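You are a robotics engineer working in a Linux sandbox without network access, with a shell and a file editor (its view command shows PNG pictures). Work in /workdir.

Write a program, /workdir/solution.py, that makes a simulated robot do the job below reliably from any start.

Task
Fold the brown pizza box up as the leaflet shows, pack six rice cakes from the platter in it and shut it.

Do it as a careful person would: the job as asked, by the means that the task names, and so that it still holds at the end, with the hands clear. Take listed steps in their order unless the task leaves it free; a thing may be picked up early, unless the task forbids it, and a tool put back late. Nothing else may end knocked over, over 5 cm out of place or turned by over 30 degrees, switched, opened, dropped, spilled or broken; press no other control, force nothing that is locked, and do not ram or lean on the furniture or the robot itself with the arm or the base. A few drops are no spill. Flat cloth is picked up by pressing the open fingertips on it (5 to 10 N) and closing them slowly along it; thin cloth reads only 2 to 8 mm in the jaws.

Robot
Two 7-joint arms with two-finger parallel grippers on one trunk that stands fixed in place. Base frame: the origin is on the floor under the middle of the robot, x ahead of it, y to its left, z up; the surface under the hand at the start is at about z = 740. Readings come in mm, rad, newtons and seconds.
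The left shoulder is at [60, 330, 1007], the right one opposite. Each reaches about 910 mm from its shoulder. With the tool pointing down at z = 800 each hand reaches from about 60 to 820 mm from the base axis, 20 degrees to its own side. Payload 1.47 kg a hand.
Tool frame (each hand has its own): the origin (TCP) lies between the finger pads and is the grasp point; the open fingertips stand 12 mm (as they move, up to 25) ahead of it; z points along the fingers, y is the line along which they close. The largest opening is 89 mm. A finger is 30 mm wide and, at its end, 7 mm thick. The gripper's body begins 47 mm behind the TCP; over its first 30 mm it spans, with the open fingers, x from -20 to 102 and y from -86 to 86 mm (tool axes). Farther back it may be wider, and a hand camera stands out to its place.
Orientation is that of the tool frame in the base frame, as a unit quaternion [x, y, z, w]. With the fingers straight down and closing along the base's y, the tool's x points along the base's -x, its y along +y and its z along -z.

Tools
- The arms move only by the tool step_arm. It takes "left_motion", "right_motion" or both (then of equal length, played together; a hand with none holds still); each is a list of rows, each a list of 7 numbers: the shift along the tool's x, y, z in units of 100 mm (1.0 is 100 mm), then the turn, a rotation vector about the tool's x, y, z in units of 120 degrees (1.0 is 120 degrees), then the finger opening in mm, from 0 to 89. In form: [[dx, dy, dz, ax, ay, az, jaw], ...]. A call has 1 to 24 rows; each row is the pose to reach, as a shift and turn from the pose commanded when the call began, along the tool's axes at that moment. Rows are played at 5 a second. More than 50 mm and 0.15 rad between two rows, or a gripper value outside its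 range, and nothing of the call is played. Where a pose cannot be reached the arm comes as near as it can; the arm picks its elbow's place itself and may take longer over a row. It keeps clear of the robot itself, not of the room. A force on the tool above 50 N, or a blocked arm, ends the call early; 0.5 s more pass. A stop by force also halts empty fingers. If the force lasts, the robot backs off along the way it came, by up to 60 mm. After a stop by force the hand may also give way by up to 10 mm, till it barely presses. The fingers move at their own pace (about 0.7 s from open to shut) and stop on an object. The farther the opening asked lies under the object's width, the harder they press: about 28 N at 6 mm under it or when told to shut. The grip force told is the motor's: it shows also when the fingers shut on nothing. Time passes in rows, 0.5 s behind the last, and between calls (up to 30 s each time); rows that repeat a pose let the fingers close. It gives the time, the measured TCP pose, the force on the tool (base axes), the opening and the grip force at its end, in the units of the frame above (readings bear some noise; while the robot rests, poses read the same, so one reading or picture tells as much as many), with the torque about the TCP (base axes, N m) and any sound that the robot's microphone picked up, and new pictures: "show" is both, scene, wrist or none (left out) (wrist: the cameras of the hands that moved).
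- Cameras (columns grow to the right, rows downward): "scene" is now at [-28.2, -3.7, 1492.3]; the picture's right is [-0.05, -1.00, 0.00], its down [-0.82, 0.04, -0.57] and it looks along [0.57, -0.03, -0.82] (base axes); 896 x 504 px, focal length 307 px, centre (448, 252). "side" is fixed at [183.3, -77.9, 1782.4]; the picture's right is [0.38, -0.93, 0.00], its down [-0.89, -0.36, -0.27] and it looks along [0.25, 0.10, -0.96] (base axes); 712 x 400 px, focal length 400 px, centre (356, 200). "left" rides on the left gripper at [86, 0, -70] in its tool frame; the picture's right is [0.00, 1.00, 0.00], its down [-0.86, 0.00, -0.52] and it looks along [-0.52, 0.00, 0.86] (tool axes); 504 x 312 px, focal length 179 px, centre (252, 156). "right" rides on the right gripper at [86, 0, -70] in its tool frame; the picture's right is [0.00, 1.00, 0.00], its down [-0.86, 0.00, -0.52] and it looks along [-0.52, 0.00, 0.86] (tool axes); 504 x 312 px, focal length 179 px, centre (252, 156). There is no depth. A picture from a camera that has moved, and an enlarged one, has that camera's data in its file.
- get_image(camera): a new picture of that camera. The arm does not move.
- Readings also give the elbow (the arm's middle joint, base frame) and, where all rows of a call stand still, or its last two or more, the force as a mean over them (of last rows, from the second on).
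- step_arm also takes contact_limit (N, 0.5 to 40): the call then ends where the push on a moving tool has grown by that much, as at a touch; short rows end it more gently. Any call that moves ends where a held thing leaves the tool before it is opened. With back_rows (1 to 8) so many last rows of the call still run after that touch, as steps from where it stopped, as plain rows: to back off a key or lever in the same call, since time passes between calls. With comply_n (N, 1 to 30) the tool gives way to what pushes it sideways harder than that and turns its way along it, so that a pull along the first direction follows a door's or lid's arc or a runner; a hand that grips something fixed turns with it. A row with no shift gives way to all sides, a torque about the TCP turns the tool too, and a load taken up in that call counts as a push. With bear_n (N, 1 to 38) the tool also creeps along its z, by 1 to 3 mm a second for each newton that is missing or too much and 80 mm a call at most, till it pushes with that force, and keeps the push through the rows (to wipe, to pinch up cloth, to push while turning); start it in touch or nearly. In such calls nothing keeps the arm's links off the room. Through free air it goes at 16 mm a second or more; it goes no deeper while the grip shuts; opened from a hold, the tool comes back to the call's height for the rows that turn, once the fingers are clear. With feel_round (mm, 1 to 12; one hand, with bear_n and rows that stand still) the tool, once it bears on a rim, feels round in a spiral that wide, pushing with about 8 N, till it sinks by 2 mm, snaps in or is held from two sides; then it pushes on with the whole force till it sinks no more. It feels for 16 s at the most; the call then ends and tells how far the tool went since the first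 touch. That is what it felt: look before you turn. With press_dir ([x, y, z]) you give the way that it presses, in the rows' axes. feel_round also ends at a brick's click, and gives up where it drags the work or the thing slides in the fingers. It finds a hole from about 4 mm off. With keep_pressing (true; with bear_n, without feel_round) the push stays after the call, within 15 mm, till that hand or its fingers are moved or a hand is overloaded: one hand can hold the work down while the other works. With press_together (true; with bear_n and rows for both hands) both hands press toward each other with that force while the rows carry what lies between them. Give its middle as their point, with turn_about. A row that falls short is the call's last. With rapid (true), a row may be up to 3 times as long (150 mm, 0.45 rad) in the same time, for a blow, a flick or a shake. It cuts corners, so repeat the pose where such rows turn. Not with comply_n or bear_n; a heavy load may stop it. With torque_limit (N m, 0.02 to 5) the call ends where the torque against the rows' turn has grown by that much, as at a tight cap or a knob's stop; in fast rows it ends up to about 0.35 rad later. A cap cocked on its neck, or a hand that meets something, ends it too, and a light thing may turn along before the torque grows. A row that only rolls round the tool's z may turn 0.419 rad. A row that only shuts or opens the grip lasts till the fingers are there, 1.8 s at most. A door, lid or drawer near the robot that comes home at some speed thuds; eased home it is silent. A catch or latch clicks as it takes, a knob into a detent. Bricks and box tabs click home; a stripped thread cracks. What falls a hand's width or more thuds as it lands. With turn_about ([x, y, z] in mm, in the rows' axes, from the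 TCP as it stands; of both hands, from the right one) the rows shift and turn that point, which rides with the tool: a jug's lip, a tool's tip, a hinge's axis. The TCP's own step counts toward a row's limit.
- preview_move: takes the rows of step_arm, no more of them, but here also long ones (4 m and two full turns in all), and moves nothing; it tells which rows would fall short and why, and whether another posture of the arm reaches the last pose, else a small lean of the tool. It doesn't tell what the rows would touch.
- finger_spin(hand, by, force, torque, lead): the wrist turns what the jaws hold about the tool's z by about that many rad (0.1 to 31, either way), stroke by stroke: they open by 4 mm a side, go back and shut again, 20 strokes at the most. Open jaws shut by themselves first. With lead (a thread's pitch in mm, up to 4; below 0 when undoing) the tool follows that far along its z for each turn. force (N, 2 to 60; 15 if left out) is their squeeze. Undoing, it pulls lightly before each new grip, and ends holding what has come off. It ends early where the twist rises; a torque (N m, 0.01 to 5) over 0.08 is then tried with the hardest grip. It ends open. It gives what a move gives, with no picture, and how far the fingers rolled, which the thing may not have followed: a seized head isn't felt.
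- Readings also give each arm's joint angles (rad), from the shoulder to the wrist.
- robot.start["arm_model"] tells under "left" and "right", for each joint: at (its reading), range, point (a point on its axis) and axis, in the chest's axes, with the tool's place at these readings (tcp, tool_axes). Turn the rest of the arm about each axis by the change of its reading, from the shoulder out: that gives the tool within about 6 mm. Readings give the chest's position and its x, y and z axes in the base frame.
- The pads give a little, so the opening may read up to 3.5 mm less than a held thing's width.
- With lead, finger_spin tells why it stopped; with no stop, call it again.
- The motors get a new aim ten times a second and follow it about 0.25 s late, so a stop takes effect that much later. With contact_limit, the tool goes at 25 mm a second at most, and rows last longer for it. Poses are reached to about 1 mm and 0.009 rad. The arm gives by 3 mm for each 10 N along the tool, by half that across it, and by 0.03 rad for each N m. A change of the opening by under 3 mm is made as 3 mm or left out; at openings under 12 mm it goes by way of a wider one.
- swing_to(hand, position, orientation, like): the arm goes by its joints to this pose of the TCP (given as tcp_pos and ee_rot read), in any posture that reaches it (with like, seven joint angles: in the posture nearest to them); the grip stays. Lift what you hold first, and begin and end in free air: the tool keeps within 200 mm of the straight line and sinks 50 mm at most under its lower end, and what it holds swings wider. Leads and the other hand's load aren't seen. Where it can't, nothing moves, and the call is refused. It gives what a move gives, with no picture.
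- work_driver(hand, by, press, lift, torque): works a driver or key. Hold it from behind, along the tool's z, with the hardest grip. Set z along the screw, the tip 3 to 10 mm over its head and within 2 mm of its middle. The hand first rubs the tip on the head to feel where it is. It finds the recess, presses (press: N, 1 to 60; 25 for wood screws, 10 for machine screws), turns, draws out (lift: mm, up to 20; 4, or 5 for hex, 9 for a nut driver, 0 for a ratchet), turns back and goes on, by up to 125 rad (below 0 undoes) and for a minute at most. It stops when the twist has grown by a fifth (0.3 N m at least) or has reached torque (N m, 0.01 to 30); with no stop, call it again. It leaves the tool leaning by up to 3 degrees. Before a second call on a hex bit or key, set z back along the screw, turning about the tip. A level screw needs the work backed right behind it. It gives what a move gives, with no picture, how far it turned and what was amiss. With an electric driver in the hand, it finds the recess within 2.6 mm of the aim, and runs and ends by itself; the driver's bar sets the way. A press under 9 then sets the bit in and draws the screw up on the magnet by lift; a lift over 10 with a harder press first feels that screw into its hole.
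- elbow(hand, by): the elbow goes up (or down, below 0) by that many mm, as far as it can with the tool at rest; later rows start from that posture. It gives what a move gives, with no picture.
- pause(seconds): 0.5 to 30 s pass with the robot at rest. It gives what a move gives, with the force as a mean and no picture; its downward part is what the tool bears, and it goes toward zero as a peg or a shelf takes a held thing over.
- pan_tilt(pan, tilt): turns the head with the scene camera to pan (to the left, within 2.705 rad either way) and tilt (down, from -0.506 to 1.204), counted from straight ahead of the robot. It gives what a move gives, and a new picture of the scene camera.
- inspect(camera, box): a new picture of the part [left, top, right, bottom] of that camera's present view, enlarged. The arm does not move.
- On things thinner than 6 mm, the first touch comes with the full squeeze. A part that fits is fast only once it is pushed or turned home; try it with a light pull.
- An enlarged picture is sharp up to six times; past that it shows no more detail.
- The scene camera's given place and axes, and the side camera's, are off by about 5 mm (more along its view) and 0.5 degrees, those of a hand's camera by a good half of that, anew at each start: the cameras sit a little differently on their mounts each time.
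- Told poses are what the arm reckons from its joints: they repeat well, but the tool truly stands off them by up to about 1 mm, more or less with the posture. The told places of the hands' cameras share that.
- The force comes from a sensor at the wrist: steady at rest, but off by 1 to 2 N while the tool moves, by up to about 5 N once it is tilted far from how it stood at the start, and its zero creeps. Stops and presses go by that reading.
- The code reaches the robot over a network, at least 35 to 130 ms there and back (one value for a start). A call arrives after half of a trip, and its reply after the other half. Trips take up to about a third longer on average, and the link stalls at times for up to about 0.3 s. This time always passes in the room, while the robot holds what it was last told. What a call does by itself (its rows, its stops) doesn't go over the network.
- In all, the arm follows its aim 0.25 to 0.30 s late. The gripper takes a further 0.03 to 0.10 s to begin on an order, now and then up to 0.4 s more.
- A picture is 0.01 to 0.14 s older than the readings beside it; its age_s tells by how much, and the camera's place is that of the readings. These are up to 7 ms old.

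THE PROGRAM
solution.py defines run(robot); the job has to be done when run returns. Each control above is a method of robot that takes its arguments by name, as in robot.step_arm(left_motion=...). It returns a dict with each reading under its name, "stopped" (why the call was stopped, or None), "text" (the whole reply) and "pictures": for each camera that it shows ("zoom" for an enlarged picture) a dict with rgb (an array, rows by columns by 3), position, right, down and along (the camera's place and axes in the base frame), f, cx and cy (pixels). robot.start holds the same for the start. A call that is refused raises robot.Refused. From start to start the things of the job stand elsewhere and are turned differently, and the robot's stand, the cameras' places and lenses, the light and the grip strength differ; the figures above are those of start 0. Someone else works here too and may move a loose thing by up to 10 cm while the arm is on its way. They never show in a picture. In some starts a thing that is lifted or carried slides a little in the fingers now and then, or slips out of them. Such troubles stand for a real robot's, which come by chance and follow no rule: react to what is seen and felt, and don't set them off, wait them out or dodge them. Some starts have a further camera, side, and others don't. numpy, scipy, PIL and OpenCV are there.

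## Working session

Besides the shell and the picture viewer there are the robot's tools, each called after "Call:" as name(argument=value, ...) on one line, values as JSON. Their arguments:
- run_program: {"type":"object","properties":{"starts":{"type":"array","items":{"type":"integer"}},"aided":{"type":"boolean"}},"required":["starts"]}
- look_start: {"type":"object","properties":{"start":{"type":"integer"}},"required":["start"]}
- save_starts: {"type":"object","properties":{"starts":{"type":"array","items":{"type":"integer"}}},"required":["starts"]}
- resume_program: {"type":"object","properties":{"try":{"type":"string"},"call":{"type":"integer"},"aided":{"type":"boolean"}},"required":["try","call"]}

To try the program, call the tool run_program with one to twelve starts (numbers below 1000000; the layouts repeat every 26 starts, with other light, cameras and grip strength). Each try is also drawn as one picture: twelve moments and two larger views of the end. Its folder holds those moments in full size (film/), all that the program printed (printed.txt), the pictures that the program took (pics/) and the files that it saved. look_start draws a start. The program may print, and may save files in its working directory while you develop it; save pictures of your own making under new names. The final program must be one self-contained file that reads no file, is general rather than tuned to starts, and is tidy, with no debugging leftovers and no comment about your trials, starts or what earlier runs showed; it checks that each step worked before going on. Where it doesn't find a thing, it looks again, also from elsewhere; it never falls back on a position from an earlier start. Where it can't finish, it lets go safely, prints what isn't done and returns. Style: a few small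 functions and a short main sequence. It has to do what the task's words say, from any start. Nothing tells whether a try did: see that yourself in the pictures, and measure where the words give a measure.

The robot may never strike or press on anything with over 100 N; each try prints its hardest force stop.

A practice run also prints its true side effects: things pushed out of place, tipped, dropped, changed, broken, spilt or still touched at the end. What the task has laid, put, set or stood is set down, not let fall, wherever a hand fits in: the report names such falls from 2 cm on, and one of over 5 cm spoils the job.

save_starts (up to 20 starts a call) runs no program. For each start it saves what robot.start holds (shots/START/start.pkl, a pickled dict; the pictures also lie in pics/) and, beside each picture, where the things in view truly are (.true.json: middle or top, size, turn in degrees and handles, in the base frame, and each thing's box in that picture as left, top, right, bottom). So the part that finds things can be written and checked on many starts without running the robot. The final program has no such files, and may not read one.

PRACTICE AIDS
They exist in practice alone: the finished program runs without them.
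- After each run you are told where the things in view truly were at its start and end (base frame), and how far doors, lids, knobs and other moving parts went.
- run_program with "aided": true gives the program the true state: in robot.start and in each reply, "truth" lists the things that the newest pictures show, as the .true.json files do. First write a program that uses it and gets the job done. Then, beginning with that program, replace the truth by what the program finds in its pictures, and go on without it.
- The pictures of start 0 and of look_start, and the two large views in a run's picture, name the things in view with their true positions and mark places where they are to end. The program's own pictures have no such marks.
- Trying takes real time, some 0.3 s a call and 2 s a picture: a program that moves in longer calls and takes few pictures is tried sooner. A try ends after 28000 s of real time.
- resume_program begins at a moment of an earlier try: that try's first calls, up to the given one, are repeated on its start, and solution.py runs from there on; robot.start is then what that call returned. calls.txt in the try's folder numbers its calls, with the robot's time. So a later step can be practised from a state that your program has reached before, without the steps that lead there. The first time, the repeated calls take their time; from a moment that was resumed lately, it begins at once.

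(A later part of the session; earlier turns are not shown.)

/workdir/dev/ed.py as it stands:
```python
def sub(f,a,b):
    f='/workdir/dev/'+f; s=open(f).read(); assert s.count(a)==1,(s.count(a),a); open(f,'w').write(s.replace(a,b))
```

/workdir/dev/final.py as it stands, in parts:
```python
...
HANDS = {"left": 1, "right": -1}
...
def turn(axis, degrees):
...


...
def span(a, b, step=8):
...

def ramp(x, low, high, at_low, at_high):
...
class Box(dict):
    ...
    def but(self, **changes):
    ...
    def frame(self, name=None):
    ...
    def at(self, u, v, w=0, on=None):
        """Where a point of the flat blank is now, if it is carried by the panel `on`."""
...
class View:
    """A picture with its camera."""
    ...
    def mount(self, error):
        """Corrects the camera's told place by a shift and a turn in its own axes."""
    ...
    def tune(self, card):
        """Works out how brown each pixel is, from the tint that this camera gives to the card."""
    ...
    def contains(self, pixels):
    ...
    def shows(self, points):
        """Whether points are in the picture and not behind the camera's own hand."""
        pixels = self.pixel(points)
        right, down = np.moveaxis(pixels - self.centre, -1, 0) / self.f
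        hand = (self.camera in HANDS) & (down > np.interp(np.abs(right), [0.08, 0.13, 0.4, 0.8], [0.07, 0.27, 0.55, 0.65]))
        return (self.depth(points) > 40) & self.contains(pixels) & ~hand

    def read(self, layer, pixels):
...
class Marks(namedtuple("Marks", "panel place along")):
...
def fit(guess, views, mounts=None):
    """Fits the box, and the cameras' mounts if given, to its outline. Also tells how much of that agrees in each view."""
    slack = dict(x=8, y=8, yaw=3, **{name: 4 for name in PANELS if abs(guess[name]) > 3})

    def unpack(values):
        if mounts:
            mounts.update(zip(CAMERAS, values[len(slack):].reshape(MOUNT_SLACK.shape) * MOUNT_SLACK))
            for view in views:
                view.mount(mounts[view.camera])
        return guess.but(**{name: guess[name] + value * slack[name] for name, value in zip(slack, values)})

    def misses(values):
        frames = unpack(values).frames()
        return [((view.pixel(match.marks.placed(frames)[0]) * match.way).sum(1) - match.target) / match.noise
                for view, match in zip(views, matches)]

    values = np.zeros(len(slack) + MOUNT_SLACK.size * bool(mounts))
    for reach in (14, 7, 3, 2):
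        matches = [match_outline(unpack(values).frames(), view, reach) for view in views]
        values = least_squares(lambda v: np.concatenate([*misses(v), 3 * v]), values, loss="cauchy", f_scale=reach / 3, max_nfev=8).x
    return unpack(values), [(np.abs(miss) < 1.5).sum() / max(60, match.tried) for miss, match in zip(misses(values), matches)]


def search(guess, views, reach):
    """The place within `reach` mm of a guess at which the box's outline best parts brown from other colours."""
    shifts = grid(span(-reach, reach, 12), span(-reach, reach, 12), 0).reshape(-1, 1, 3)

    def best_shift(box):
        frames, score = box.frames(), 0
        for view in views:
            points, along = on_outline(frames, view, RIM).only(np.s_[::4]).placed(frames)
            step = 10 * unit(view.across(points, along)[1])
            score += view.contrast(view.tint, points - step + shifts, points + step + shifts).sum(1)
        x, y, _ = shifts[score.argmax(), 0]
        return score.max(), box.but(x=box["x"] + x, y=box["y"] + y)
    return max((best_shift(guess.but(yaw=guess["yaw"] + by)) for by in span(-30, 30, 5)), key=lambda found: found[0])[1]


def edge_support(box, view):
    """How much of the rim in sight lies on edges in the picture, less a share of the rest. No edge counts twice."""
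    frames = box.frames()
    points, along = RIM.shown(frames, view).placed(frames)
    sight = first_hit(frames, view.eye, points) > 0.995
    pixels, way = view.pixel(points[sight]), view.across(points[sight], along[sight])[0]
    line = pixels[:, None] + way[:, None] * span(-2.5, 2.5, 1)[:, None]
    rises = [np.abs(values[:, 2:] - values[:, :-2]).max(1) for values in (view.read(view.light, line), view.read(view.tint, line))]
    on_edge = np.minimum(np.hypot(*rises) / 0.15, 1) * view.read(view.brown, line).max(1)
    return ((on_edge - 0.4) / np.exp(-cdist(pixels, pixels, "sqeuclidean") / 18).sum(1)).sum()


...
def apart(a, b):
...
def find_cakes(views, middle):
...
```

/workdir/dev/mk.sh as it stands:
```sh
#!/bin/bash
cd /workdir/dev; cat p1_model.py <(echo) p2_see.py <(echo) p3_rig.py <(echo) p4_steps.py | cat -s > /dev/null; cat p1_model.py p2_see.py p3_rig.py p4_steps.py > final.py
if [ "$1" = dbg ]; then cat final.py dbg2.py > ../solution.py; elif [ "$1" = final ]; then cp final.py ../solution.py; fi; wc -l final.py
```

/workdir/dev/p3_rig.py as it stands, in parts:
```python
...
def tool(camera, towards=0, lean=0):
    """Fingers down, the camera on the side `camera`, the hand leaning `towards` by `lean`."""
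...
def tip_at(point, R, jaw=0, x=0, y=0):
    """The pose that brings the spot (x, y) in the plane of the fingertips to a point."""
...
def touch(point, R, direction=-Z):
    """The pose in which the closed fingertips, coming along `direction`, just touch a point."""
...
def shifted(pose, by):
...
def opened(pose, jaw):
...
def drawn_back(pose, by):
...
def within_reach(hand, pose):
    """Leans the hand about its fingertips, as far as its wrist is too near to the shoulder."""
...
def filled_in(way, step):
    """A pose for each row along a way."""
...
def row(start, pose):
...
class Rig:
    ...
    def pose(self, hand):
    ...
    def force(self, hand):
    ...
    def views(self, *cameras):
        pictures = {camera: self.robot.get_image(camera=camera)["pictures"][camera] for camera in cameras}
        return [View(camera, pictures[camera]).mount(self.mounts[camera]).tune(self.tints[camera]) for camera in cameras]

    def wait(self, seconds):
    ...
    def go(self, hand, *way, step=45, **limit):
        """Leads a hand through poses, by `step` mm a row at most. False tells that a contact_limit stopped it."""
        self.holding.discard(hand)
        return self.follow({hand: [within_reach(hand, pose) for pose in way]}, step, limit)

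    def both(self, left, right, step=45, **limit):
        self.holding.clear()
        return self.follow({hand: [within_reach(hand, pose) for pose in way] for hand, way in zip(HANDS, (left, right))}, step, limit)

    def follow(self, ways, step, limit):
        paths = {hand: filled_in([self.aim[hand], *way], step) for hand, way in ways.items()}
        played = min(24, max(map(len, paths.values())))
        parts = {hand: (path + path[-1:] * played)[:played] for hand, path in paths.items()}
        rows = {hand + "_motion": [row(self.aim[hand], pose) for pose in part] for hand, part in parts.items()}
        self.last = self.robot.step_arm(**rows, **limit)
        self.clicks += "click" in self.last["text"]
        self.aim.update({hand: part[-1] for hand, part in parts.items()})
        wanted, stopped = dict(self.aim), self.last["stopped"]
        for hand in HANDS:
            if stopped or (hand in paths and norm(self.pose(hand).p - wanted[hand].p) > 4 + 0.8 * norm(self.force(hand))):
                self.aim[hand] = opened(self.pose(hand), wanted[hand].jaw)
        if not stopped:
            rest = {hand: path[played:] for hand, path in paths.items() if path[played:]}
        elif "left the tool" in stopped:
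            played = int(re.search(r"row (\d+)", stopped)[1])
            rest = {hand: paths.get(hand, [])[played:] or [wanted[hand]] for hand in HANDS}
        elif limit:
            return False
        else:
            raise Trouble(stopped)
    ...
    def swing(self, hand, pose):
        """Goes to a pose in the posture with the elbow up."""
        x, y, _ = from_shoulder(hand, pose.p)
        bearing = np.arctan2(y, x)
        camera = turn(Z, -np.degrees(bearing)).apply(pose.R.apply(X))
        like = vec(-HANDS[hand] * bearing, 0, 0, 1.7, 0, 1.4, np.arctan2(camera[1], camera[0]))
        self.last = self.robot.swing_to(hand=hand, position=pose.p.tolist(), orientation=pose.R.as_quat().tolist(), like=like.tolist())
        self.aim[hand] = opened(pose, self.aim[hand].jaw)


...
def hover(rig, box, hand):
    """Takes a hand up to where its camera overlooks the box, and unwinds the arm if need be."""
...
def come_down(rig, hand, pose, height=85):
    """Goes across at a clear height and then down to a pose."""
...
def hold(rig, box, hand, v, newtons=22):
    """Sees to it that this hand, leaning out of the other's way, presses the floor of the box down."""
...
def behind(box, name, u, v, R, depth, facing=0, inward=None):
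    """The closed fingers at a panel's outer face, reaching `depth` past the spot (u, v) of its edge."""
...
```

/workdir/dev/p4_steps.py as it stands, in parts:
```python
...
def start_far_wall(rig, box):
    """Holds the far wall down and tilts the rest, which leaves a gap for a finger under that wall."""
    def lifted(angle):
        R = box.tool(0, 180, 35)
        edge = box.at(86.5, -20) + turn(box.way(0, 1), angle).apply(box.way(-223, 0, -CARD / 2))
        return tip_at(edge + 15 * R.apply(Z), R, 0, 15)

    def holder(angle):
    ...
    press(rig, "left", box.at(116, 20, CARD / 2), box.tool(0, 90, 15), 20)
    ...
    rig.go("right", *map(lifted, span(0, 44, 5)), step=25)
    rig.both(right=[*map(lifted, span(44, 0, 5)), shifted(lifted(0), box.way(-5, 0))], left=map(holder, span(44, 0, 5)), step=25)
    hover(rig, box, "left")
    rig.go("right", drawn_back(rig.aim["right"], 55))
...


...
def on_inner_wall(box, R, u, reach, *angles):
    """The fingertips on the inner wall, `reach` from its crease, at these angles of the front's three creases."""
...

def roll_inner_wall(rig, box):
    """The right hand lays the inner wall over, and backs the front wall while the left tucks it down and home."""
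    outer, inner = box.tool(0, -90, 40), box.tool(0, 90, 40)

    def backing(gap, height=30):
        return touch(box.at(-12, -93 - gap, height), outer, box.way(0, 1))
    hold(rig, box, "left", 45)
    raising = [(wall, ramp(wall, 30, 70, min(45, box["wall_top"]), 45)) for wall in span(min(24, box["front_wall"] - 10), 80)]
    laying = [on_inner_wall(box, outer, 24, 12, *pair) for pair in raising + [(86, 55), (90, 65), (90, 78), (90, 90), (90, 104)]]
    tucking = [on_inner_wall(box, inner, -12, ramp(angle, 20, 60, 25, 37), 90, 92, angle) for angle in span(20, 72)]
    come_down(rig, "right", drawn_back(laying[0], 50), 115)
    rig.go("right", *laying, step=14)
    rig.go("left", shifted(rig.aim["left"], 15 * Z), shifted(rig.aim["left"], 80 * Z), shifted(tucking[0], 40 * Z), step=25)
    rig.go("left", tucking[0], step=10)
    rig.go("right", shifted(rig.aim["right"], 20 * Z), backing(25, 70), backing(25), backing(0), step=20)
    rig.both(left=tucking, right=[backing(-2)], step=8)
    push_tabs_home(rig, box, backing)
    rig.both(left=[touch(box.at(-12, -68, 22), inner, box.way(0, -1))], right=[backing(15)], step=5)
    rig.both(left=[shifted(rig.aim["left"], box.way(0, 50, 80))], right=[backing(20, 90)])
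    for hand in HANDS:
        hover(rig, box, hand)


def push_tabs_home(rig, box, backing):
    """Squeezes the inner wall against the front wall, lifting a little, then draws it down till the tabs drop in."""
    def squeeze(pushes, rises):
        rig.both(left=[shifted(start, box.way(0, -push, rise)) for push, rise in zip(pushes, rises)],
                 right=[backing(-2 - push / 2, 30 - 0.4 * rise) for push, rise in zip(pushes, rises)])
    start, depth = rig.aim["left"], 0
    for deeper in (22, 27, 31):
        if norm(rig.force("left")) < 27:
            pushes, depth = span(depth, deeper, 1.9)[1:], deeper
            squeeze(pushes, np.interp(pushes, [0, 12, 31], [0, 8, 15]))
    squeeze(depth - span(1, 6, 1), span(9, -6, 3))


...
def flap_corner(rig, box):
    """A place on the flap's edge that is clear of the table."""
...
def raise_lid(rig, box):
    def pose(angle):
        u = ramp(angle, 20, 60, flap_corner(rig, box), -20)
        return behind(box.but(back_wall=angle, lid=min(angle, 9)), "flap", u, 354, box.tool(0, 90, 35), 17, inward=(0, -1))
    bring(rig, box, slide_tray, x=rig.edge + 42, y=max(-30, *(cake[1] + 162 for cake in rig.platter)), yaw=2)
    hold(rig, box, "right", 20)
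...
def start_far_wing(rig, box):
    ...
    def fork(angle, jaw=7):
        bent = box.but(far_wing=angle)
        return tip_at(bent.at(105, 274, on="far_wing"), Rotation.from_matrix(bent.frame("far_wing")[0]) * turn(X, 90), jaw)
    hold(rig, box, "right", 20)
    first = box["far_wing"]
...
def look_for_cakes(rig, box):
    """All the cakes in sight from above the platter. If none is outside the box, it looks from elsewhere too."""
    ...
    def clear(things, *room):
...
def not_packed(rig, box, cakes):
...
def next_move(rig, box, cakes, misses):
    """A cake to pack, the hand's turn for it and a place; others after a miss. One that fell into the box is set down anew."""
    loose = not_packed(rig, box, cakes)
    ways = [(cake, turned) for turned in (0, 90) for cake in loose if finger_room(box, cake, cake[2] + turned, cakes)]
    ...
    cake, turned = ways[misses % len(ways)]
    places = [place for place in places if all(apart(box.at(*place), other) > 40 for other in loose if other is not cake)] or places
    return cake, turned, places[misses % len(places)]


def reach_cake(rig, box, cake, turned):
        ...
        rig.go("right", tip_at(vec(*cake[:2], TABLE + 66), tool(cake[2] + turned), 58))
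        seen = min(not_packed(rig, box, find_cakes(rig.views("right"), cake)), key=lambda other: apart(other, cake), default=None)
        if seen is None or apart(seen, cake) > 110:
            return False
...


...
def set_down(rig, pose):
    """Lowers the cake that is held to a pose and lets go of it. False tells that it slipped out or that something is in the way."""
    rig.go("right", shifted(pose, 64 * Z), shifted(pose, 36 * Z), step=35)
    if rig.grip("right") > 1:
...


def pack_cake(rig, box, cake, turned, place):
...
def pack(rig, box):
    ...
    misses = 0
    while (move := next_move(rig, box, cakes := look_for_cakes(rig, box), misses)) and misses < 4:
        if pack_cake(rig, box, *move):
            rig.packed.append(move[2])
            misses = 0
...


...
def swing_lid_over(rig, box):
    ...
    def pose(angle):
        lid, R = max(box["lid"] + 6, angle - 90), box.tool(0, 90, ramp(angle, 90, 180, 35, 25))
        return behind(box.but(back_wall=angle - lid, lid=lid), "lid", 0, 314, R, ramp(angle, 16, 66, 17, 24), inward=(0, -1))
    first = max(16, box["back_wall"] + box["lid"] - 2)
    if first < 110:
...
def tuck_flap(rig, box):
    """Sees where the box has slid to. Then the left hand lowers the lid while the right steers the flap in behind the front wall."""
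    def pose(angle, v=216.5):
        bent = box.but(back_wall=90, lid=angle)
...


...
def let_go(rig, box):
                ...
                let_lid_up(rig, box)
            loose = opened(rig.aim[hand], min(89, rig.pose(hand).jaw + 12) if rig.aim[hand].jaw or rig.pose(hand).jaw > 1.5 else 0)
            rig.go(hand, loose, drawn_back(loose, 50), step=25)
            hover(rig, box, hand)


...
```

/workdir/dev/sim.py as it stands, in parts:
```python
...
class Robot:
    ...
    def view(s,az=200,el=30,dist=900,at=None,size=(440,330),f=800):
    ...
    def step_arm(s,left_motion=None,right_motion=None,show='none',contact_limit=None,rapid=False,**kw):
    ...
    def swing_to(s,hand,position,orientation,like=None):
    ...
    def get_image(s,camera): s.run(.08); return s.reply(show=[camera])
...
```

```bash
cd /workdir/dev; cat > e9.py <<'E'
from ed import sub
f='p2_see.py'
sub(f,'''        hand = (self.camera in HANDS) & (down > np.interp(np.abs(right), [0.08, 0.13, 0.4, 0.8], [0.07, 0.27, 0.55, 0.65]))
        return (self.depth(points) > 40) & self.contains(pixels) & ~hand
''','''        hand = down > np.interp(np.abs(right), [0.08, 0.13, 0.4, 0.8], [0.07, 0.27, 0.55, 0.65])
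        return (self.depth(points) > 40) & self.contains(pixels) & ~(hand & (self.camera in HANDS))
''')
sub(f,'''"""Fits the box, and the cameras' mounts if given, to its outline. Also tells how much of that agrees in each view."""''',
      '''"""The box, and the cameras' mounts if given, fitted to its outline; also the share of that found in each view."""''')
sub(f,'''        values = least_squares(lambda v: np.concatenate([*misses(v), 3 * v]), values, loss="cauchy", f_scale=reach / 3, max_nfev=8).x
    return unpack(values), [(np.abs(miss) < 1.5).sum() / max(60, match.tried) for miss, match in zip(misses(values), matches)]
''','''        values = least_squares(lambda v: np.concatenate([*misses(v), 3 * v]), values,
                               loss="cauchy", f_scale=reach / 3, max_nfev=8).x
    shares = [(np.abs(miss) < 1.5).sum() / max(60, match.tried) for miss, match in zip(misses(values), matches)]
    return unpack(values), shares
''')
sub(f,'''    rises = [np.abs(values[:, 2:] - values[:, :-2]).max(1) for values in (view.read(view.light, line), view.read(view.tint, line))]
''','''    profiles = view.read(view.light, line), view.read(view.tint, line)
    rises = [np.abs(profile[:, 2:] - profile[:, :-2]).max(1) for profile in profiles]
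''')
sub(f,'''    return max((best_shift(guess.but(yaw=guess["yaw"] + by)) for by in span(-30, 30, 5)), key=lambda found: found[0])[1]
''','''    found = [best_shift(guess.but(yaw=guess["yaw"] + by)) for by in span(-30, 30, 5)]
    return max(found, key=lambda pair: pair[0])[1]
''')
f='p3_rig.py'
sub(f,'''        pictures = {camera: self.robot.get_image(camera=camera)["pictures"][camera] for camera in cameras}
        return [View(camera, pictures[camera]).mount(self.mounts[camera]).tune(self.tints[camera]) for camera in cameras]
''','''        pictures = {name: self.robot.get_image(camera=name)["pictures"][name] for name in cameras}
        return [View(name, pictures[name]).mount(self.mounts[name]).tune(self.tints[name]) for name in cameras]
''')
sub(f,'''        self.holding.discard(hand)
        return self.follow({hand: [within_reach(hand, pose) for pose in way]}, step, limit)

    def both(self, left, right, step=45, **limit):
        self.holding.clear()
        return self.follow({hand: [within_reach(hand, pose) for pose in way] for hand, way in zip(HANDS, (left, right))}, step, limit)

    def follow(self, ways, step, limit):
        paths = {hand: filled_in([self.aim[hand], *way], step) for hand, way in ways.items()}
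        played = min(24, max(map(len, paths.values())))
        parts = {hand: (path + path[-1:] * played)[:played] for hand, path in paths.items()}
        rows = {hand + "_motion": [row(self.aim[hand], pose) for pose in part] for hand, part in parts.items()}
        self.last = self.robot.step_arm(**rows, **limit)
        self.clicks += "click" in self.last["text"]
        self.aim.update({hand: part[-1] for hand, part in parts.items()})
        wanted, stopped = dict(self.aim), self.last["stopped"]
        for hand in HANDS:
            if stopped or (hand in paths and norm(self.pose(hand).p - wanted[hand].p) > 4 + 0.8 * norm(self.force(hand))):
                self.aim[hand] = opened(self.pose(hand), wanted[hand].jaw)
        if not stopped:
''','''        self.holding.discard(hand)
        return self.follow({hand: [within_reach(hand, pose) for pose in way]}, step, limit)

    def both(self, left, right, step=45, **limit):
        self.holding.clear()
        ways = {hand: [within_reach(hand, pose) for pose in way] for hand, way in zip(HANDS, (left, right))}
        return self.follow(ways, step, limit)

    def play(self, paths, limit):
        """Makes one call of equally long paths. A hand that was stopped or fell short goes on from where it is."""
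        rows = {hand + "_motion": [row(self.aim[hand], pose) for pose in path] for hand, path in paths.items()}
        self.last = self.robot.step_arm(**rows, **limit)
        self.clicks += "click" in self.last["text"]
        for hand in HANDS:
            wanted = paths[hand][-1] if hand in paths else self.aim[hand]
            short = hand in paths and norm(self.pose(hand).p - wanted.p) > 4 + 0.8 * norm(self.force(hand))
            self.aim[hand] = opened(self.pose(hand), wanted.jaw) if short or self.last["stopped"] else wanted
        return self.last["stopped"]

    def follow(self, ways, step, limit):
        """Plays ways in as many calls as they take. Card that slides out of the fingers doesn't end them."""
        paths = {hand: filled_in([self.aim[hand], *way], step) for hand, way in ways.items()}
        played = min(24, max(map(len, paths.values())))
        wanted = self.aim | {hand: path[-1] for hand, path in paths.items()}
        stopped = self.play({hand: (path + path[-1:] * played)[:played] for hand, path in paths.items()}, limit)
        if not stopped:
''')
sub(f,'''        self.last = self.robot.swing_to(hand=hand, position=pose.p.tolist(), orientation=pose.R.as_quat().tolist(), like=like.tolist())
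''','''        self.last = self.robot.swing_to(hand=hand, position=pose.p.tolist(), orientation=pose.R.as_quat().tolist(),
                                        like=like.tolist())
''')
sub(f,'''Card that slides out of the fingers doesn't end them.''','''They go on if something slides out of the fingers.''')
f='p4_steps.py'
sub(f,'''    rig.both(right=[*map(lifted, span(44, 0, 5)), shifted(lifted(0), box.way(-5, 0))], left=map(holder, span(44, 0, 5)), step=25)
''','''    back = span(44, 0, 5)
    rig.both(left=map(holder, back), right=[*map(lifted, back), shifted(lifted(0), box.way(-5, 0))], step=25)
''')
sub(f,'''def roll_inner_wall(rig, box):
    """The right hand lays the inner wall over, and backs the front wall while the left tucks it down and home."""
    outer, inner = box.tool(0, -90, 40), box.tool(0, 90, 40)

    def backing(gap, height=30):
        return touch(box.at(-12, -93 - gap, height), outer, box.way(0, 1))
    hold(rig, box, "left", 45)
    raising = [(wall, ramp(wall, 30, 70, min(45, box["wall_top"]), 45)) for wall in span(min(24, box["front_wall"] - 10), 80)]
    laying = [on_inner_wall(box, outer, 24, 12, *pair) for pair in raising + [(86, 55), (90, 65), (90, 78), (90, 90), (90, 104)]]
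    tucking = [on_inner_wall(box, inner, -12, ramp(angle, 20, 60, 25, 37), 90, 92, angle) for angle in span(20, 72)]
    come_down(rig, "right", drawn_back(laying[0], 50), 115)
    rig.go("right", *laying, step=14)
    rig.go("left", shifted(rig.aim["left"], 15 * Z), shifted(rig.aim["left"], 80 * Z), shifted(tucking[0], 40 * Z), step=25)
    rig.go("left", tucking[0], step=10)
    rig.go("right", shifted(rig.aim["right"], 20 * Z), backing(25, 70), backing(25), backing(0), step=20)
    rig.both(left=tucking, right=[backing(-2)], step=8)
    push_tabs_home(rig, box, backing)
    rig.both(left=[touch(box.at(-12, -68, 22), inner, box.way(0, -1))], right=[backing(15)], step=5)
    rig.both(left=[shifted(rig.aim["left"], box.way(0, 50, 80))], right=[backing(20, 90)])
    for hand in HANDS:
        hover(rig, box, hand)


def push_tabs_home(rig, box, backing):
    """Squeezes the inner wall against the front wall, lifting a little, then draws it down till the tabs drop in."""
    def squeeze(pushes, rises):
        rig.both(left=[shifted(start, box.way(0, -push, rise)) for push, rise in zip(pushes, rises)],
                 right=[backing(-2 - push / 2, 30 - 0.4 * rise) for push, rise in zip(pushes, rises)])
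    start, depth = rig.aim["left"], 0
    for deeper in (22, 27, 31):
        if norm(rig.force("left")) < 27:
            pushes, depth = span(depth, deeper, 1.9)[1:], deeper
            squeeze(pushes, np.interp(pushes, [0, 12, 31], [0, 8, 15]))
    squeeze(depth - span(1, 6, 1), span(9, -6, 3))
''','''def backing(box, gap, height=30):
    """The fingertips at the outer face of the upright front wall."""
    return touch(box.at(-12, -93 - gap, height), box.tool(0, -90, 40), box.way(0, 1))


def lay_inner_wall_over(rig, box):
    """The right hand pushes the front wall upright, and the inner wall on over the tray."""
    walls = span(min(24, box["front_wall"] - 10), 80)
    stages = [(wall, ramp(wall, 30, 70, min(45, box["wall_top"]), 45)) for wall in walls]
    stages += [(86, 55), (90, 65), (90, 78), (90, 90), (90, 104)]
    way = [on_inner_wall(box, box.tool(0, -90, 40), 24, 12, *stage) for stage in stages]
    come_down(rig, "right", drawn_back(way[0], 50), 115)
    rig.go("right", *way, step=14)


def tuck_inner_wall(rig, box):
    """The left hand takes the inner wall over and turns it down, while the right one backs the front wall."""
    R, start = box.tool(0, 90, 40), rig.aim["left"]
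    way = [on_inner_wall(box, R, -12, ramp(angle, 20, 60, 25, 37), 90, 92, angle) for angle in span(20, 72)]
    rig.go("left", shifted(start, 15 * Z), shifted(start, 80 * Z), shifted(way[0], 40 * Z), step=25)
    rig.go("left", way[0], step=10)
    rig.go("right", shifted(rig.aim["right"], 20 * Z), backing(box, 25, 70), backing(box, 25), backing(box, 0), step=20)
    rig.both(left=way, right=[backing(box, -2)], step=8)


def push_tabs_home(rig, box):
    """Squeezes the inner wall against the front wall, lifting a little, then draws it down till the tabs drop in."""
    def squeeze(pushes, rises):
        rig.both(left=[shifted(start, box.way(0, -push, rise)) for push, rise in zip(pushes, rises)],
                 right=[backing(box, -2 - push / 2, 30 - 0.4 * rise) for push, rise in zip(pushes, rises)])
    start, depth = rig.aim["left"], 0
    for deeper in (22, 27, 31):
        if norm(rig.force("left")) < 27:
            pushes, depth = span(depth, deeper, 1.9)[1:], deeper
            squeeze(pushes, np.interp(pushes, [0, 12, 31], [0, 8, 15]))
    squeeze(depth - span(1, 6, 1), span(9, -6, 3))


def roll_inner_wall(rig, box):
    hold(rig, box, "left", 45)
    lay_inner_wall_over(rig, box)
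    tuck_inner_wall(rig, box)
    push_tabs_home(rig, box)
    eased = touch(box.at(-12, -68, 22), box.tool(0, 90, 40), box.way(0, -1))
    rig.both(left=[eased], right=[backing(box, 15)], step=5)
    rig.both(left=[shifted(rig.aim["left"], box.way(0, 50, 80))], right=[backing(box, 20, 90)])
    for hand in HANDS:
        hover(rig, box, hand)
''')
sub(f,'''        u = ramp(angle, 20, 60, flap_corner(rig, box), -20)
        return behind(box.but(back_wall=angle, lid=min(angle, 9)), "flap", u, 354, box.tool(0, 90, 35), 17, inward=(0, -1))
''','''        bent, u = box.but(back_wall=angle, lid=min(angle, 9)), ramp(angle, 20, 60, flap_corner(rig, box), -20)
        return behind(bent, "flap", u, 354, box.tool(0, 90, 35), 17, inward=(0, -1))
''')
sub(f,'''        return tip_at(bent.at(105, 274, on="far_wing"), Rotation.from_matrix(bent.frame("far_wing")[0]) * turn(X, 90), jaw)
''','''        R = Rotation.from_matrix(bent.frame("far_wing")[0]) * turn(X, 90)
        return tip_at(bent.at(105, 274, on="far_wing"), R, jaw)
''')
sub(f,'''    """A cake to pack, the hand's turn for it and a place; others after a miss. One that fell into the box is set down anew."""
''','''    """A cake that is not yet in its place, the hand's turn for it and a free place; other ones after a miss."""
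''')
sub(f,'''    places = [place for place in places if all(apart(box.at(*place), other) > 40 for other in loose if other is not cake)] or places
    return cake, turned, places[misses % len(places)]
''','''    others = [other for other in loose if other is not cake]
    places = [place for place in places if all(apart(box.at(*place), other) > 40 for other in others)] or places
    return cake, turned, places[misses % len(places)]
''')
sub(f,'''        seen = min(not_packed(rig, box, find_cakes(rig.views("right"), cake)), key=lambda other: apart(other, cake), default=None)
''','''        loose = not_packed(rig, box, find_cakes(rig.views("right"), cake))
        seen = min(loose, key=lambda other: apart(other, cake), default=None)
''')
sub(f,'''    """Lowers the cake that is held to a pose and lets go of it. False tells that it slipped out or that something is in the way."""
''','''    """Lowers the cake to a pose and lets go. False tells that it slipped out or that something is in the way."""
''')
sub(f,'''    while (move := next_move(rig, box, cakes := look_for_cakes(rig, box), misses)) and misses < 4:
        if pack_cake(rig, box, *move):
''','''    while True:
        cakes = look_for_cakes(rig, box)
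        move = next_move(rig, box, cakes, misses)
        if not move or misses > 3:
            break
        if pack_cake(rig, box, *move):
''')
sub(f,'''        lid, R = max(box["lid"] + 6, angle - 90), box.tool(0, 90, ramp(angle, 90, 180, 35, 25))
        return behind(box.but(back_wall=angle - lid, lid=lid), "lid", 0, 314, R, ramp(angle, 16, 66, 17, 24), inward=(0, -1))
''','''        lid = max(box["lid"] + 6, angle - 90)
        R, depth = box.tool(0, 90, ramp(angle, 90, 180, 35, 25)), ramp(angle, 16, 66, 17, 24)
        return behind(box.but(back_wall=angle - lid, lid=lid), "lid", 0, 314, R, depth, inward=(0, -1))
''')
sub(f,'''    """Sees where the box has slid to. Then the left hand lowers the lid while the right steers the flap in behind the front wall."""
''','''    """After a fresh look, the left hand lowers the lid while the right steers the flap in behind the front wall."""
''')
sub(f,'''            loose = opened(rig.aim[hand], min(89, rig.pose(hand).jaw + 12) if rig.aim[hand].jaw or rig.pose(hand).jaw > 1.5 else 0)
''','''            empty = not rig.aim[hand].jaw and rig.pose(hand).jaw <= 1.5
            loose = opened(rig.aim[hand], 0 if empty else min(89, rig.pose(hand).jaw + 12))
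''')
E
python e9.py && ./mk.sh && python lint.py; awk 'length>120 {print FNR": "length": "$0}' final.py; sed -n '/    def play/,/    def swing/p' final.py
```

```text
1139 final.py
unused run
long fit 23
long pack 21
unused arg __missing__ name
lines 1140 max 120 >120: 0 >130 0
    def play(self, paths, limit):
        """Makes one call of equally long paths. A hand that was stopped or fell short goes on from where it is."""
        rows = {hand + "_motion": [row(self.aim[hand], pose) for pose in path] for hand, path in paths.items()}
        self.last = self.robot.step_arm(**rows, **limit)
        self.clicks += "click" in self.last["text"]
        for hand in HANDS:
            wanted = paths[hand][-1] if hand in paths else self.aim[hand]
            short = hand in paths and norm(self.pose(hand).p - wanted.p) > 4 + 0.8 * norm(self.force(hand))
            self.aim[hand] = opened(self.pose(hand), wanted.jaw) if short or self.last["stopped"] else wanted
        return self.last["stopped"]

    def follow(self, ways, step, limit):
        """Plays ways in as many calls as they take. They go on if something slides out of the fingers."""
        paths = {hand: filled_in([self.aim[hand], *way], step) for hand, way in ways.items()}
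        played = min(24, max(map(len, paths.values())))
        wanted = self.aim | {hand: path[-1] for hand, path in paths.items()}
        stopped = self.play({hand: (path + path[-1:] * played)[:played] for hand, path in paths.items()}, limit)
        if not stopped:
            rest = {hand: path[played:] for hand, path in paths.items() if path[played:]}
        elif "left the tool" in stopped:
            played = int(re.search(r"row (\d+)", stopped)[1])
            rest = {hand: paths.get(hand, [])[played:] or [wanted[hand]] for hand in HANDS}
        elif limit:
            return False
        else:
            raise Trouble(stopped)
        return not rest or self.follow(rest, step, limit)

    def swing(self, hand, pose):
```

```bash
cd /workdir/dev; ./mk.sh dbg; cat l2.py | head -40; time OMP_NUM_THREADS=1 python l2.py 3 0 19 "" 2>&1 | grep -v "^    cakes\|^    grip\|^    set\|bear\|tuck " | cut -c1-160 | tail -70
```

```text
1139 final.py
import sys,time,pickle,os; sys.path.insert(0,'/workdir/dev')
from sim import Robot
def go(start=0,first=0,last=99,tag='',sub=(),**kw):
    src=''.join(open(f'/workdir/dev/{f}.py').read() for f in 'p1_model p2_see p3_rig p4_steps dbg2'.split()).replace('0.13 * unit(from_sh','0 * unit(from_sh')
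    for a,b in sub: assert a in src,a; src=src.replace(a,b)
    G=dict(LOCAL=True,LAST=last,OVERRIDE=True); open('/tmp/sol_l.py','w').write(src); exec(compile(src,'/tmp/sol_l.py','exec'),G)
    r=Robot(start,**dict(dict(pictures=True,iwmax=112),**kw)); os.makedirs('/tmp/ck',exist_ok=True)
    r.keep=lambda i,st: pickle.dump((r.save(),st),open(f'/tmp/ck/f{start}_{i}{tag}.pkl','wb')) if i>first or not first else None
    if first:
        S,G['STATE']=pickle.load(open(f'/tmp/ck/f{start}_{first}{tag}.pkl','rb')); r.load(S)
    try: G['run'](r)
    except Exception: pass
    print('END',round(r.d.time,1),G['fmt'](G['truth'](r.reply())),'maxF',round(r.maxF,1),'near',round(r.near)); r.G=G; return r
if __name__=='__main__':
    r=go(int(sys.argv[1]),int(sys.argv[2]),int(sys.argv[3]),**eval('dict('+(sys.argv[4] if len(sys.argv)>4 else '')+')'))
    if len(sys.argv)>5: eval('r.sheet('+sys.argv[5]+')')
== 0 find the box and the cakes #0 t=0
   x=600 y=115 yaw=-0.0 edge 398.45780029519545 sh [0.87 0.88 0.96 0.84 0.85 0.78] true x=600 y=116 yaw=0.0
== 1 bring the blank to the table's edge #8 t=6.4
    bring x=446 yaw=0.0
  look #16 t=15.6 cpu=1.0 x=450 y=117 yaw=-0.4 sh [0.96 0.95 0.96]  | err [-0.3 -0.5 -0. ] | true 
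== 2 start the far side wall #16 t=15.6
  look #29 t=33.8 cpu=2.9 x=454 y=116 yaw=0.1 Fwall=20 sh [0.96 0.94 0.95]  | err [-0.3 -0.1 -0.1] | true Fwall=19
== 3 fold the near side wall #29 t=33.8
  look #34 t=37.9 cpu=0.7 x=454 y=115 yaw=0.1 sh [0.74 0.78]  | err [-0.2 -0.5 -0.1] | true 
  look #42 t=57.8 cpu=4.4 x=456 y=115 yaw=0.4 Nwall=79 sh [0.75 0.78]  | err [-0.2 -0.5 -0. ] | true Nwall=80
== 4 fold the far side wall #42 t=57.8
  look #48 t=63.8 cpu=0.7 x=456 y=116 yaw=0.4 sh [0.81 0.8 ]  | err [-0.3  0.1 -0. ] | true 
  look #56 t=82.6 cpu=4.1 x=454 y=116 yaw=1.2 Fwall=81 FFE=-12 sh [0.79 0.83]  | err [-0.3  0.2 -0.1] | true Fwall=81
== 5 fold the far back ear #56 t=82.6
  look #61 t=92.1 cpu=3.0 x=453 y=115 yaw=1.3 FBE=91 sh [1.  0.8]  | err [-0.1 -0.4 -0.2] | true FBE=91
== 6 fold the near back ear #61 t=92.1
  look #66 t=100.4 cpu=2.8 x=454 y=114 yaw=1.0 NBE=92 sh [1.   0.68]  | err [-0.5 -0.3 -0.2] | true NBE=91
== 7 fold the far front ear #66 t=100.4
  look #72 t=108.0 cpu=0.6 x=454 y=114 yaw=1.1 sh [0.73 0.78]  | err [-0.2 -0.7 -0.1] | true 
  look #77 t=117.6 cpu=3.1 x=453 y=115 yaw=0.7 FFE=91 sh [0.99 0.73]  | err [ 0.   0.2 -0.1] | true FFE=92
== 8 fold the near front ear #77 t=117.6
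  look #82 t=125.9 cpu=3.0 x=454 y=116 yaw=0.9 NFE=89 sh [1.   0.55]  | err [-0.4 -0.1 -0.2] | true NFE=92
== 9 raise the front wall #82 t=125.9
    bring x=443 yaw=0.0
  look #91 t=140.1 cpu=1.1 x=445 y=116 yaw=0.2 sh [0.96 0.94 0.95]  | err [-0.3 -0.  -0.1] | true 
  look #96 t=144.1 cpu=0.8 x=445 y=115 yaw=0.2 sh [0.76 0.78]  | err [-0.2 -0.5 -0.1] | true 
  look #103 t=154.5 cpu=2.4 x=451 y=116 yaw=3.6 FW=43 sh [0.74 0.78]  | err [-0.1 -0.4 -0. ] | true FW=43
== 10 crease the front wall's top #103 t=154.5
  [sim 159.6] right fingers curl [0, 12]
  [sim 161.4] hands 0 mm apart: lefto1 rightbody
  [sim 162.1] hands 0 mm apart: leftk1 rightbody
  [sim 162.5] right fingers curl [0, 11]
  look #109 t=164.9 cpu=2.2 x=450 y=116 yaw=3.5 WT=44 FW=38 sh [0.87 0.74]  | err [-0.3 -0.2 -0.2] | true FW=39 WT=41
== 11 roll the inner wall in #109 t=164.9
  [sim 173.4] hands 11 mm apart: leftt1 rightp0
  [sim 174.0] hands 6 mm apart: leftp0 rightt0
  [sim 180.3] hands 20 mm apart: leftc1 rightt0
  [sim 183.1] hands 10 mm apart: leftc1 rightt0
   #117 t=184.0 None ['sound: click']
  look #124 t=190.2 cpu=4.0 x=450 y=118 yaw=3.4 FW=89 WT=80 IW=91 sh [1.   0.99 1.  ]  | err [-0.6 -0.2 -0.1] | true Nwall=88 Fwall=88 FW=89 WT=88 IW=91
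== 12 seat its tabs #124 t=190.2
== 13 raise the back wall and the lid #124 t=190.2
    bring x=440 y=-4 yaw=2.0
  look #131 t=197.9 cpu=0.9 x=441 y=-3 yaw=1.9 sh [1.   0.98 0.99]  | err [-0.5  0.1 -0.1] | true Nwall=88 Fwall=88 WT=88
  look #136 t=202.2 cpu=0.7 x=441 y=-3 yaw=1.8 sh [0.86 0.85]  | err [-0.5  0.4 -0.2] | true Nwall=88 Fwall=88 WT=88
  look #143 t=215.1 cpu=2.7 x=441 y=-3 yaw=2.0 BW=38 sh [0.72 0.84]  | err [-0.7  0.3 -0. ] | true Nwall=88 Fwall=88 WT=88 BW=33
== 14 start the far wing #143 t=215.1
  [sim 220.7] leftpalm touches FL 1.0 N
  look #150 t=225.9 cpu=2.9 x=440 y=-3 yaw=2.4 Fwing=37 sh [0.77 0.85]  | err [-0.7 -0.1  0. ] | true Nwall=88 Fwall=88 WT=88 Fwing=39
== 15 fold the far wing #150 t=225.9
  look #156 t=232.3 cpu=1.0 x=441 y=-2 yaw=2.4 sh [0.68 0.79]  | err [0.2 0.1 0. ] | true Nwall=88 Fwall=88 WT=88 BW=22
  look #163 t=243.9 cpu=4.2 x=441 y=-3 yaw=3.0 Fwing=91 sh [0.65 0.82]  | err [0.5 0.1 0.1] | true Nwall=88 Fwall=88 WT=88 BW=22 Fwing=93
== 16 fold the near wing #163 t=243.9
  look #171 t=256.7 cpu=4.2 x=442 y=-3 yaw=2.8 Nwing=91 sh [0.61 0.82]  | err [0.2 0.2 0.1] | true Nwall=88 Fwall=88 WT=88 BW=22 Nwing=93
== 17 fold the flap #171 t=256.7
  look #179 t=267.1 cpu=3.7 x=442 y=-5 yaw=2.7 flap=55 sh [0.58 0.82]  | err [-0.1 -0.6 -0.1] | true Nwall=88 Fwall=88 WT=88 BW=22 flap=57
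== 18 pack six rice cakes #179 t=267.1
  look #184 t=271.7 cpu=1.4 x=442 y=-5 yaw=2.7 sh [0.99 0.99 0.99]  | err [-0.5 -0.5 -0.1] | true Nwall=88 Fwall=88 WT=88
    bring x=498 yaw=0.0
  look #191 t=278.6 cpu=1.3 x=498 y=-5 yaw=0.3 sh [0.98 0.99 0.98]  | err [-0.5 -0.4 -0. ] | true Nwall=88 Fwall=88 WT=88
  look #273 t=366.6 cpu=1.4 x=498 y=-5 yaw=0.2 sh [0.98 0.99 0.98]  | err [-0.7 -0.4 -0.1] | true Nwall=88 Fwall=88 WT=88
== 19 shut the lid #275 t=366.7
  look #286 t=385.7 cpu=1.0 x=498 y=-6 yaw=0.2 sh [1.   0.74]  | err [-0.3 -1.5 -0.1] | true Nwall=88 Fwall=88 WT=88
  look #300 t=408.4 cpu=4.7 x=498 y=-3 yaw=0.3 lid=92 BW=91 sh [1.   0.93 1.  ]  | err [-0.5  1.8 -0. ] | true Nwall=88 Fwall=88 WT=88 BW=88 lid=91 flap=88
END 408.4 calls 300
END 408.4 x=498 y=-4 yaw=0.3 Nwall=88 Fwall=88 NFE=89 FFE=89 NBE=89 FBE=89 FW=89 WT=88 IW=91 BW=88 lid=91 Nwing=92 Fwing=93 flap=88 maxF 32.9 near 0
real	3m7.828s
user	3m7.060s
sys	0m0.540s
```

```bash
cd /workdir/dev; ./mk.sh final; cmp final.py ../solution.py && python -c "import ast;ast.parse(open('/workdir/solution.py').read())" && cp final.py final_028.py
```

```text
1139 final.py
```

Call:
run_program(starts=[209,210,211,212,214,216,218,221,222,223,226,227])

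```text
start 209: the program ran to its end; ended at 538 s after 314 calls; force stops 0; side effects: none; picture: runs/028_start209/film.png
truly, at the start (base frame, mm): brown pizza box middle [600.0, 116.0, 741.0], turned 0.0 degrees; rice cake middle [600.0, -168.0, 758.0], turned -94.0 degrees; brown pizza box inside top [600.0, 118.0, 743.0], turned 0.0 degrees; rice cake middle [525.0, -168.0, 758.0], turned -87.0 degrees; rice cake middle [675.0, -168.0, 758.0], turned -89.0 degrees; rice cake middle [675.0, -242.0, 758.0], turned -89.0 degrees; rice cake middle [525.0, -242.0, 758.0], turned -87.0 degrees; rice cake middle [600.0, -242.0, 758.0], turned -94.0 degrees; brown pizza box left side middle [488.0, 116.0, 741.0], turned to 0.0 degrees (shut 90.0, open 0.0); brown pizza box left front ear middle [488.0, -1.0, 741.0], turned to -0.0 degrees (shut 90.0, open 0.0); platter middle [600.0, -205.0, 746.0], turned -90.0 degrees; brown pizza box front wall middle [600.0, 0.0, 741.0], turned to -0.0 degrees (shut 90.0, open 0.0); brown pizza box left back ear middle [489.0, 233.0, 741.0], turned to 0.0 degrees (shut 90.0, open 0.0); brown pizza box wall top middle [600.0, -29.0, 741.0], turned to -0.0 degrees (shut 90.0, open 0.0); brown pizza box inner wall middle [600.0, -57.0, 741.0], turned to 0.0 degrees (shut 90.0, open 0.0); brown pizza box back wall middle [600.0, 233.0, 741.0], turned to -0.0 degrees (shut 90.0, open 0.0)
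truly, at the end (base frame, mm): brown pizza box middle [501.0, -16.0, 741.0], turned 0.0 degrees; rice cake middle [455.0, 28.0, 757.0], turned -90.0 degrees; brown pizza box inside top [501.0, -14.0, 743.0], turned 0.0 degrees; rice cake middle [452.0, -42.0, 757.0], turned -90.0 degrees; rice cake middle [502.0, 28.0, 757.0], turned -90.0 degrees; rice cake middle [502.0, -42.0, 757.0], turned -90.0 degrees; rice cake middle [549.0, 27.0, 757.0], turned -90.0 degrees; rice cake middle [551.0, -42.0, 757.0], turned -90.0 degrees; brown pizza box wall top middle [501.0, -104.0, 792.0], turned to 85.0 degrees (shut 90.0, open 0.0); brown pizza box lid flap middle [501.0, -96.0, 771.0], turned to 85.9 degrees (shut 90.0, open 0.0); brown pizza box front wall middle [501.0, -107.0, 767.0], turned to 89.5 degrees (shut 90.0, open 0.0); brown pizza box inner wall middle [501.0, -101.0, 767.0], turned to 95.4 degrees (shut 90.0, open 0.0); brown pizza box right front ear middle [558.0, -104.0, 767.0], turned to 89.6 degrees (shut 90.0, open 0.0); brown pizza box left front ear middle [443.0, -104.0, 767.0], turned to 89.6 degrees (shut 90.0, open 0.0); brown pizza box lid middle [501.0, -9.0, 792.0], turned to 92.4 degrees (shut 90.0, open 0.0); platter middle [600.0, -205.0, 746.0], turned -90.0 degrees
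truly, parts that move: brown pizza box left side turns from 90 (shut) to 0 (open) degrees: 0 at the start, 0 to 145.8 on the way, 88.8 at the end; brown pizza box left front ear turns from 90 (shut) to 0 (open) degrees: -0 at the start, -26.8 to 171.6 on the way, 89.6 at the end; brown pizza box front wall turns from 90 (shut) to 0 (open) degrees: -0 at the start, -0 to 90.7 on the way, 89.5 at the end; brown pizza box left back ear turns from 90 (shut) to 0 (open) degrees: 0 at the start, -26.7 to 171.7 on the way, 91.4 at the end; brown pizza box wall top turns from 90 (shut) to 0 (open) degrees: -0 at the start, -0 to 98 on the way, 85 at the end; brown pizza box inner wall turns from 90 (shut) to 0 (open) degrees: 0 at the start, 0 to 108.1 on the way, 95.4 at the end; brown pizza box back wall turns from 90 (shut) to 0 (open) degrees: -0 at the start, -0 to 90.5 on the way, 87.5 at the end; brown pizza box lid turns from 90 (shut) to 0 (open) degrees: 0 at the start, -1.9 to 92.4 on the way, 92.4 at the end

start 210: the program ran to its end; ended at 648 s after 361 calls; force stops 0; side effects: cake tray was pushed out of place; picture: runs/028_start210/film.png
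truly, at the start (base frame, mm): brown pizza box middle [650.0, 116.0, 741.0], turned 0.0 degrees; rice cake middle [650.0, -168.0, 758.0], turned -94.0 degrees; brown pizza box inside top [650.0, 118.0, 743.0], turned 0.0 degrees; rice cake middle [725.0, -168.0, 758.0], turned -89.0 degrees; rice cake middle [575.0, -168.0, 758.0], turned -87.0 degrees; rice cake middle [575.0, -242.0, 758.0], turned -87.0 degrees; rice cake middle [650.0, -242.0, 758.0], turned -94.0 degrees; rice cake middle [725.0, -242.0, 758.0], turned -89.0 degrees; brown pizza box left side middle [538.0, 116.0, 741.0], turned to 0.0 degrees (shut 90.0, open 0.0); brown pizza box left front ear middle [538.0, -1.0, 741.0], turned to -0.0 degrees (shut 90.0, open 0.0); brown pizza box left back ear middle [539.0, 233.0, 741.0], turned to 0.0 degrees (shut 90.0, open 0.0); brown pizza box front wall middle [650.0, 0.0, 741.0], turned to -0.0 degrees (shut 90.0, open 0.0); brown pizza box back wall middle [650.0, 233.0, 741.0], turned to -0.0 degrees (shut 90.0, open 0.0); brown pizza box wall top middle [650.0, -29.0, 741.0], turned to -0.0 degrees (shut 90.0, open 0.0); brown pizza box inner wall middle [650.0, -57.0, 741.0], turned to 0.0 degrees (shut 90.0, open 0.0); brown pizza box left lid wing middle [548.0, 348.0, 741.0], turned to 0.0 degrees (shut 90.0, open 0.0)
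truly, at the end (base frame, mm): brown pizza box middle [555.0, -104.0, 741.0], turned 4.0 degrees; rice cake middle [502.0, -67.0, 757.0], turned -85.0 degrees; rice cake middle [507.0, -135.0, 757.0], turned -86.0 degrees; rice cake middle [551.0, -63.0, 757.0], turned -85.0 degrees; rice cake middle [557.0, -134.0, 757.0], turned -86.0 degrees; rice cake middle [601.0, -59.0, 757.0], turned -85.0 degrees; rice cake middle [605.0, -129.0, 757.0], turned -86.0 degrees; brown pizza box wall top middle [562.0, -192.0, 792.0], turned to 88.7 degrees (shut 90.0, open 0.0); brown pizza box lid flap middle [561.0, -184.0, 771.0], turned to 86.0 degrees (shut 90.0, open 0.0); brown pizza box front wall middle [562.0, -195.0, 767.0], turned to 89.5 degrees (shut 90.0, open 0.0); brown pizza box inner wall middle [561.0, -188.0, 767.0], turned to 91.6 degrees (shut 90.0, open 0.0); brown pizza box right front ear middle [619.0, -188.0, 767.0], turned to 89.6 degrees (shut 90.0, open 0.0); brown pizza box left front ear middle [504.0, -196.0, 767.0], turned to 89.6 degrees (shut 90.0, open 0.0); brown pizza box lid middle [555.0, -96.0, 791.0], turned to 92.6 degrees (shut 90.0, open 0.0); platter middle [663.0, -264.0, 746.0], turned -86.0 degrees; brown pizza box right lid wing middle [636.0, -94.0, 772.0], turned to 90.6 degrees (shut 90.0, open 0.0)
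truly, parts that move: brown pizza box left side turns from 90 (shut) to 0 (open) degrees: 0 at the start, 0 to 146.4 on the way, 89.1 at the end; brown pizza box left front ear turns from 90 (shut) to 0 (open) degrees: -0 at the start, -27.9 to 169.5 on the way, 89.6 at the end; brown pizza box left back ear turns from 90 (shut) to 0 (open) degrees: 0 at the start, -27.9 to 170.6 on the way, 89.2 at the end; brown pizza box front wall turns from 90 (shut) to 0 (open) degrees: -0 at the start, -0 to 90.7 on the way, 89.5 at the end; brown pizza box back wall turns from 90 (shut) to 0 (open) degrees: -0 at the start, -0.1 to 90.5 on the way, 87.5 at the end; brown pizza box wall top turns from 90 (shut) to 0 (open) degrees: -0 at the start, -0 to 98.3 on the way, 88.7 at the end; brown pizza box inner wall turns from 90 (shut) to 0 (open) degrees: 0 at the start, 0 to 108.4 on the way, 91.6 at the end; brown pizza box left lid wing turns from 90 (shut) to 0 (open) degrees: 0 at the start, 0 to 172 on the way, 92.4 at the end

start 211: the program ran to its end; ended at 546 s after 312 calls; force stops 0; side effects: none; picture: runs/028_start211/film.png
truly, at the start (base frame, mm): brown pizza box middle [600.0, 116.0, 741.0], turned 0.0 degrees; rice cake middle [675.0, -168.0, 758.0], turned -89.0 degrees; brown pizza box inside top [600.0, 118.0, 743.0], turned 0.0 degrees; rice cake middle [525.0, -242.0, 758.0], turned -87.0 degrees; rice cake middle [525.0, -168.0, 758.0], turned -87.0 degrees; rice cake middle [600.0, -242.0, 758.0], turned -94.0 degrees; rice cake middle [600.0, -168.0, 758.0], turned -94.0 degrees; rice cake middle [675.0, -242.0, 758.0], turned -89.0 degrees; steel cup middle [380.0, -620.0, 779.0], turned 0.0 degrees; bamboo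 basket middle [180.0, -755.0, 758.0], turned 0.0 degrees; rice bowl middle [520.0, -650.0, 768.0], turned 0.0 degrees; brown pizza box left side middle [488.0, 116.0, 741.0], turned to 0.0 degrees (shut 90.0, open 0.0); brown pizza box left back ear middle [489.0, 233.0, 741.0], turned to 0.0 degrees (shut 90.0, open 0.0); brown pizza box left front ear middle [488.0, -1.0, 741.0], turned to -0.0 degrees (shut 90.0, open 0.0); brown pizza box back wall middle [600.0, 233.0, 741.0], turned to -0.0 degrees (shut 90.0, open 0.0); brown pizza box front wall middle [600.0, 0.0, 741.0], turned to -0.0 degrees (shut 90.0, open 0.0)
truly, at the end (base frame, mm): brown pizza box middle [498.0, -17.0, 741.0], turned 0.0 degrees; rice cake middle [447.0, 22.0, 757.0], turned -90.0 degrees; brown pizza box inside top [498.0, -15.0, 743.0], turned 0.0 degrees; rice cake middle [448.0, -47.0, 757.0], turned -89.0 degrees; rice cake middle [496.0, 21.0, 757.0], turned -90.0 degrees; rice cake middle [496.0, -47.0, 757.0], turned -90.0 degrees; rice cake middle [544.0, 22.0, 757.0], turned -89.0 degrees; rice cake middle [545.0, -47.0, 757.0], turned -90.0 degrees; brown pizza box wall top middle [498.0, -106.0, 792.0], turned to 87.3 degrees (shut 90.0, open 0.0); brown pizza box lid flap middle [498.0, -98.0, 771.0], turned to 85.8 degrees (shut 90.0, open 0.0); brown pizza box front wall middle [498.0, -109.0, 767.0], turned to 89.5 degrees (shut 90.0, open 0.0); brown pizza box inner wall middle [498.0, -102.0, 767.0], turned to 93.2 degrees (shut 90.0, open 0.0); brown pizza box right front ear middle [555.0, -106.0, 767.0], turned to 89.6 degrees (shut 90.0, open 0.0); brown pizza box left front ear middle [440.0, -105.0, 767.0], turned to 89.6 degrees (shut 90.0, open 0.0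); brown pizza box lid middle [498.0, -10.0, 791.0], turned to 92.5 degrees (shut 90.0, open 0.0); brown pizza box right lid wing middle [578.0, -13.0, 772.0], turned to 93.9 degrees (shut 90.0, open 0.0)
truly, parts that move: brown pizza box left side turns from 90 (shut) to 0 (open) degrees: 0 at the start, 0 to 146.6 on the way, 88.9 at the end; brown pizza box left back ear turns from 90 (shut) to 0 (open) degrees: 0 at the start, -27.9 to 172 on the way, 90 at the end; brown pizza box left front ear turns from 90 (shut) to 0 (open) degrees: -0 at the start, -27.9 to 170.5 on the way, 89.6 at the end; brown pizza box back wall turns from 90 (shut) to 0 (open) degrees: -0 at the start, -0 to 90.5 on the way, 87.5 at the end; brown pizza box front wall turns from 90 (shut) to 0 (open) degrees: -0 at the start, -0 to 90.7 on the way, 89.5 at the end; brown pizza box lid turns from 90 (shut) to 0 (open) degrees: 0 at the start, -1.7 to 92.6 on the way, 92.5 at the end; brown pizza box left lid wing turns from 90 (shut) to 0 (open) degrees: 0 at the start, 0 to 171.6 on the way, 94.1 at the end; brown pizza box right lid wing turns from 90 (shut) to 0 (open) degrees: 0 at the start, 0 to 171 on the way, 93.9 at the end

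start 212: the program ran to its end; ended at 540 s after 311 calls; force stops 0; side effects: none; picture: runs/028_start212/film.png
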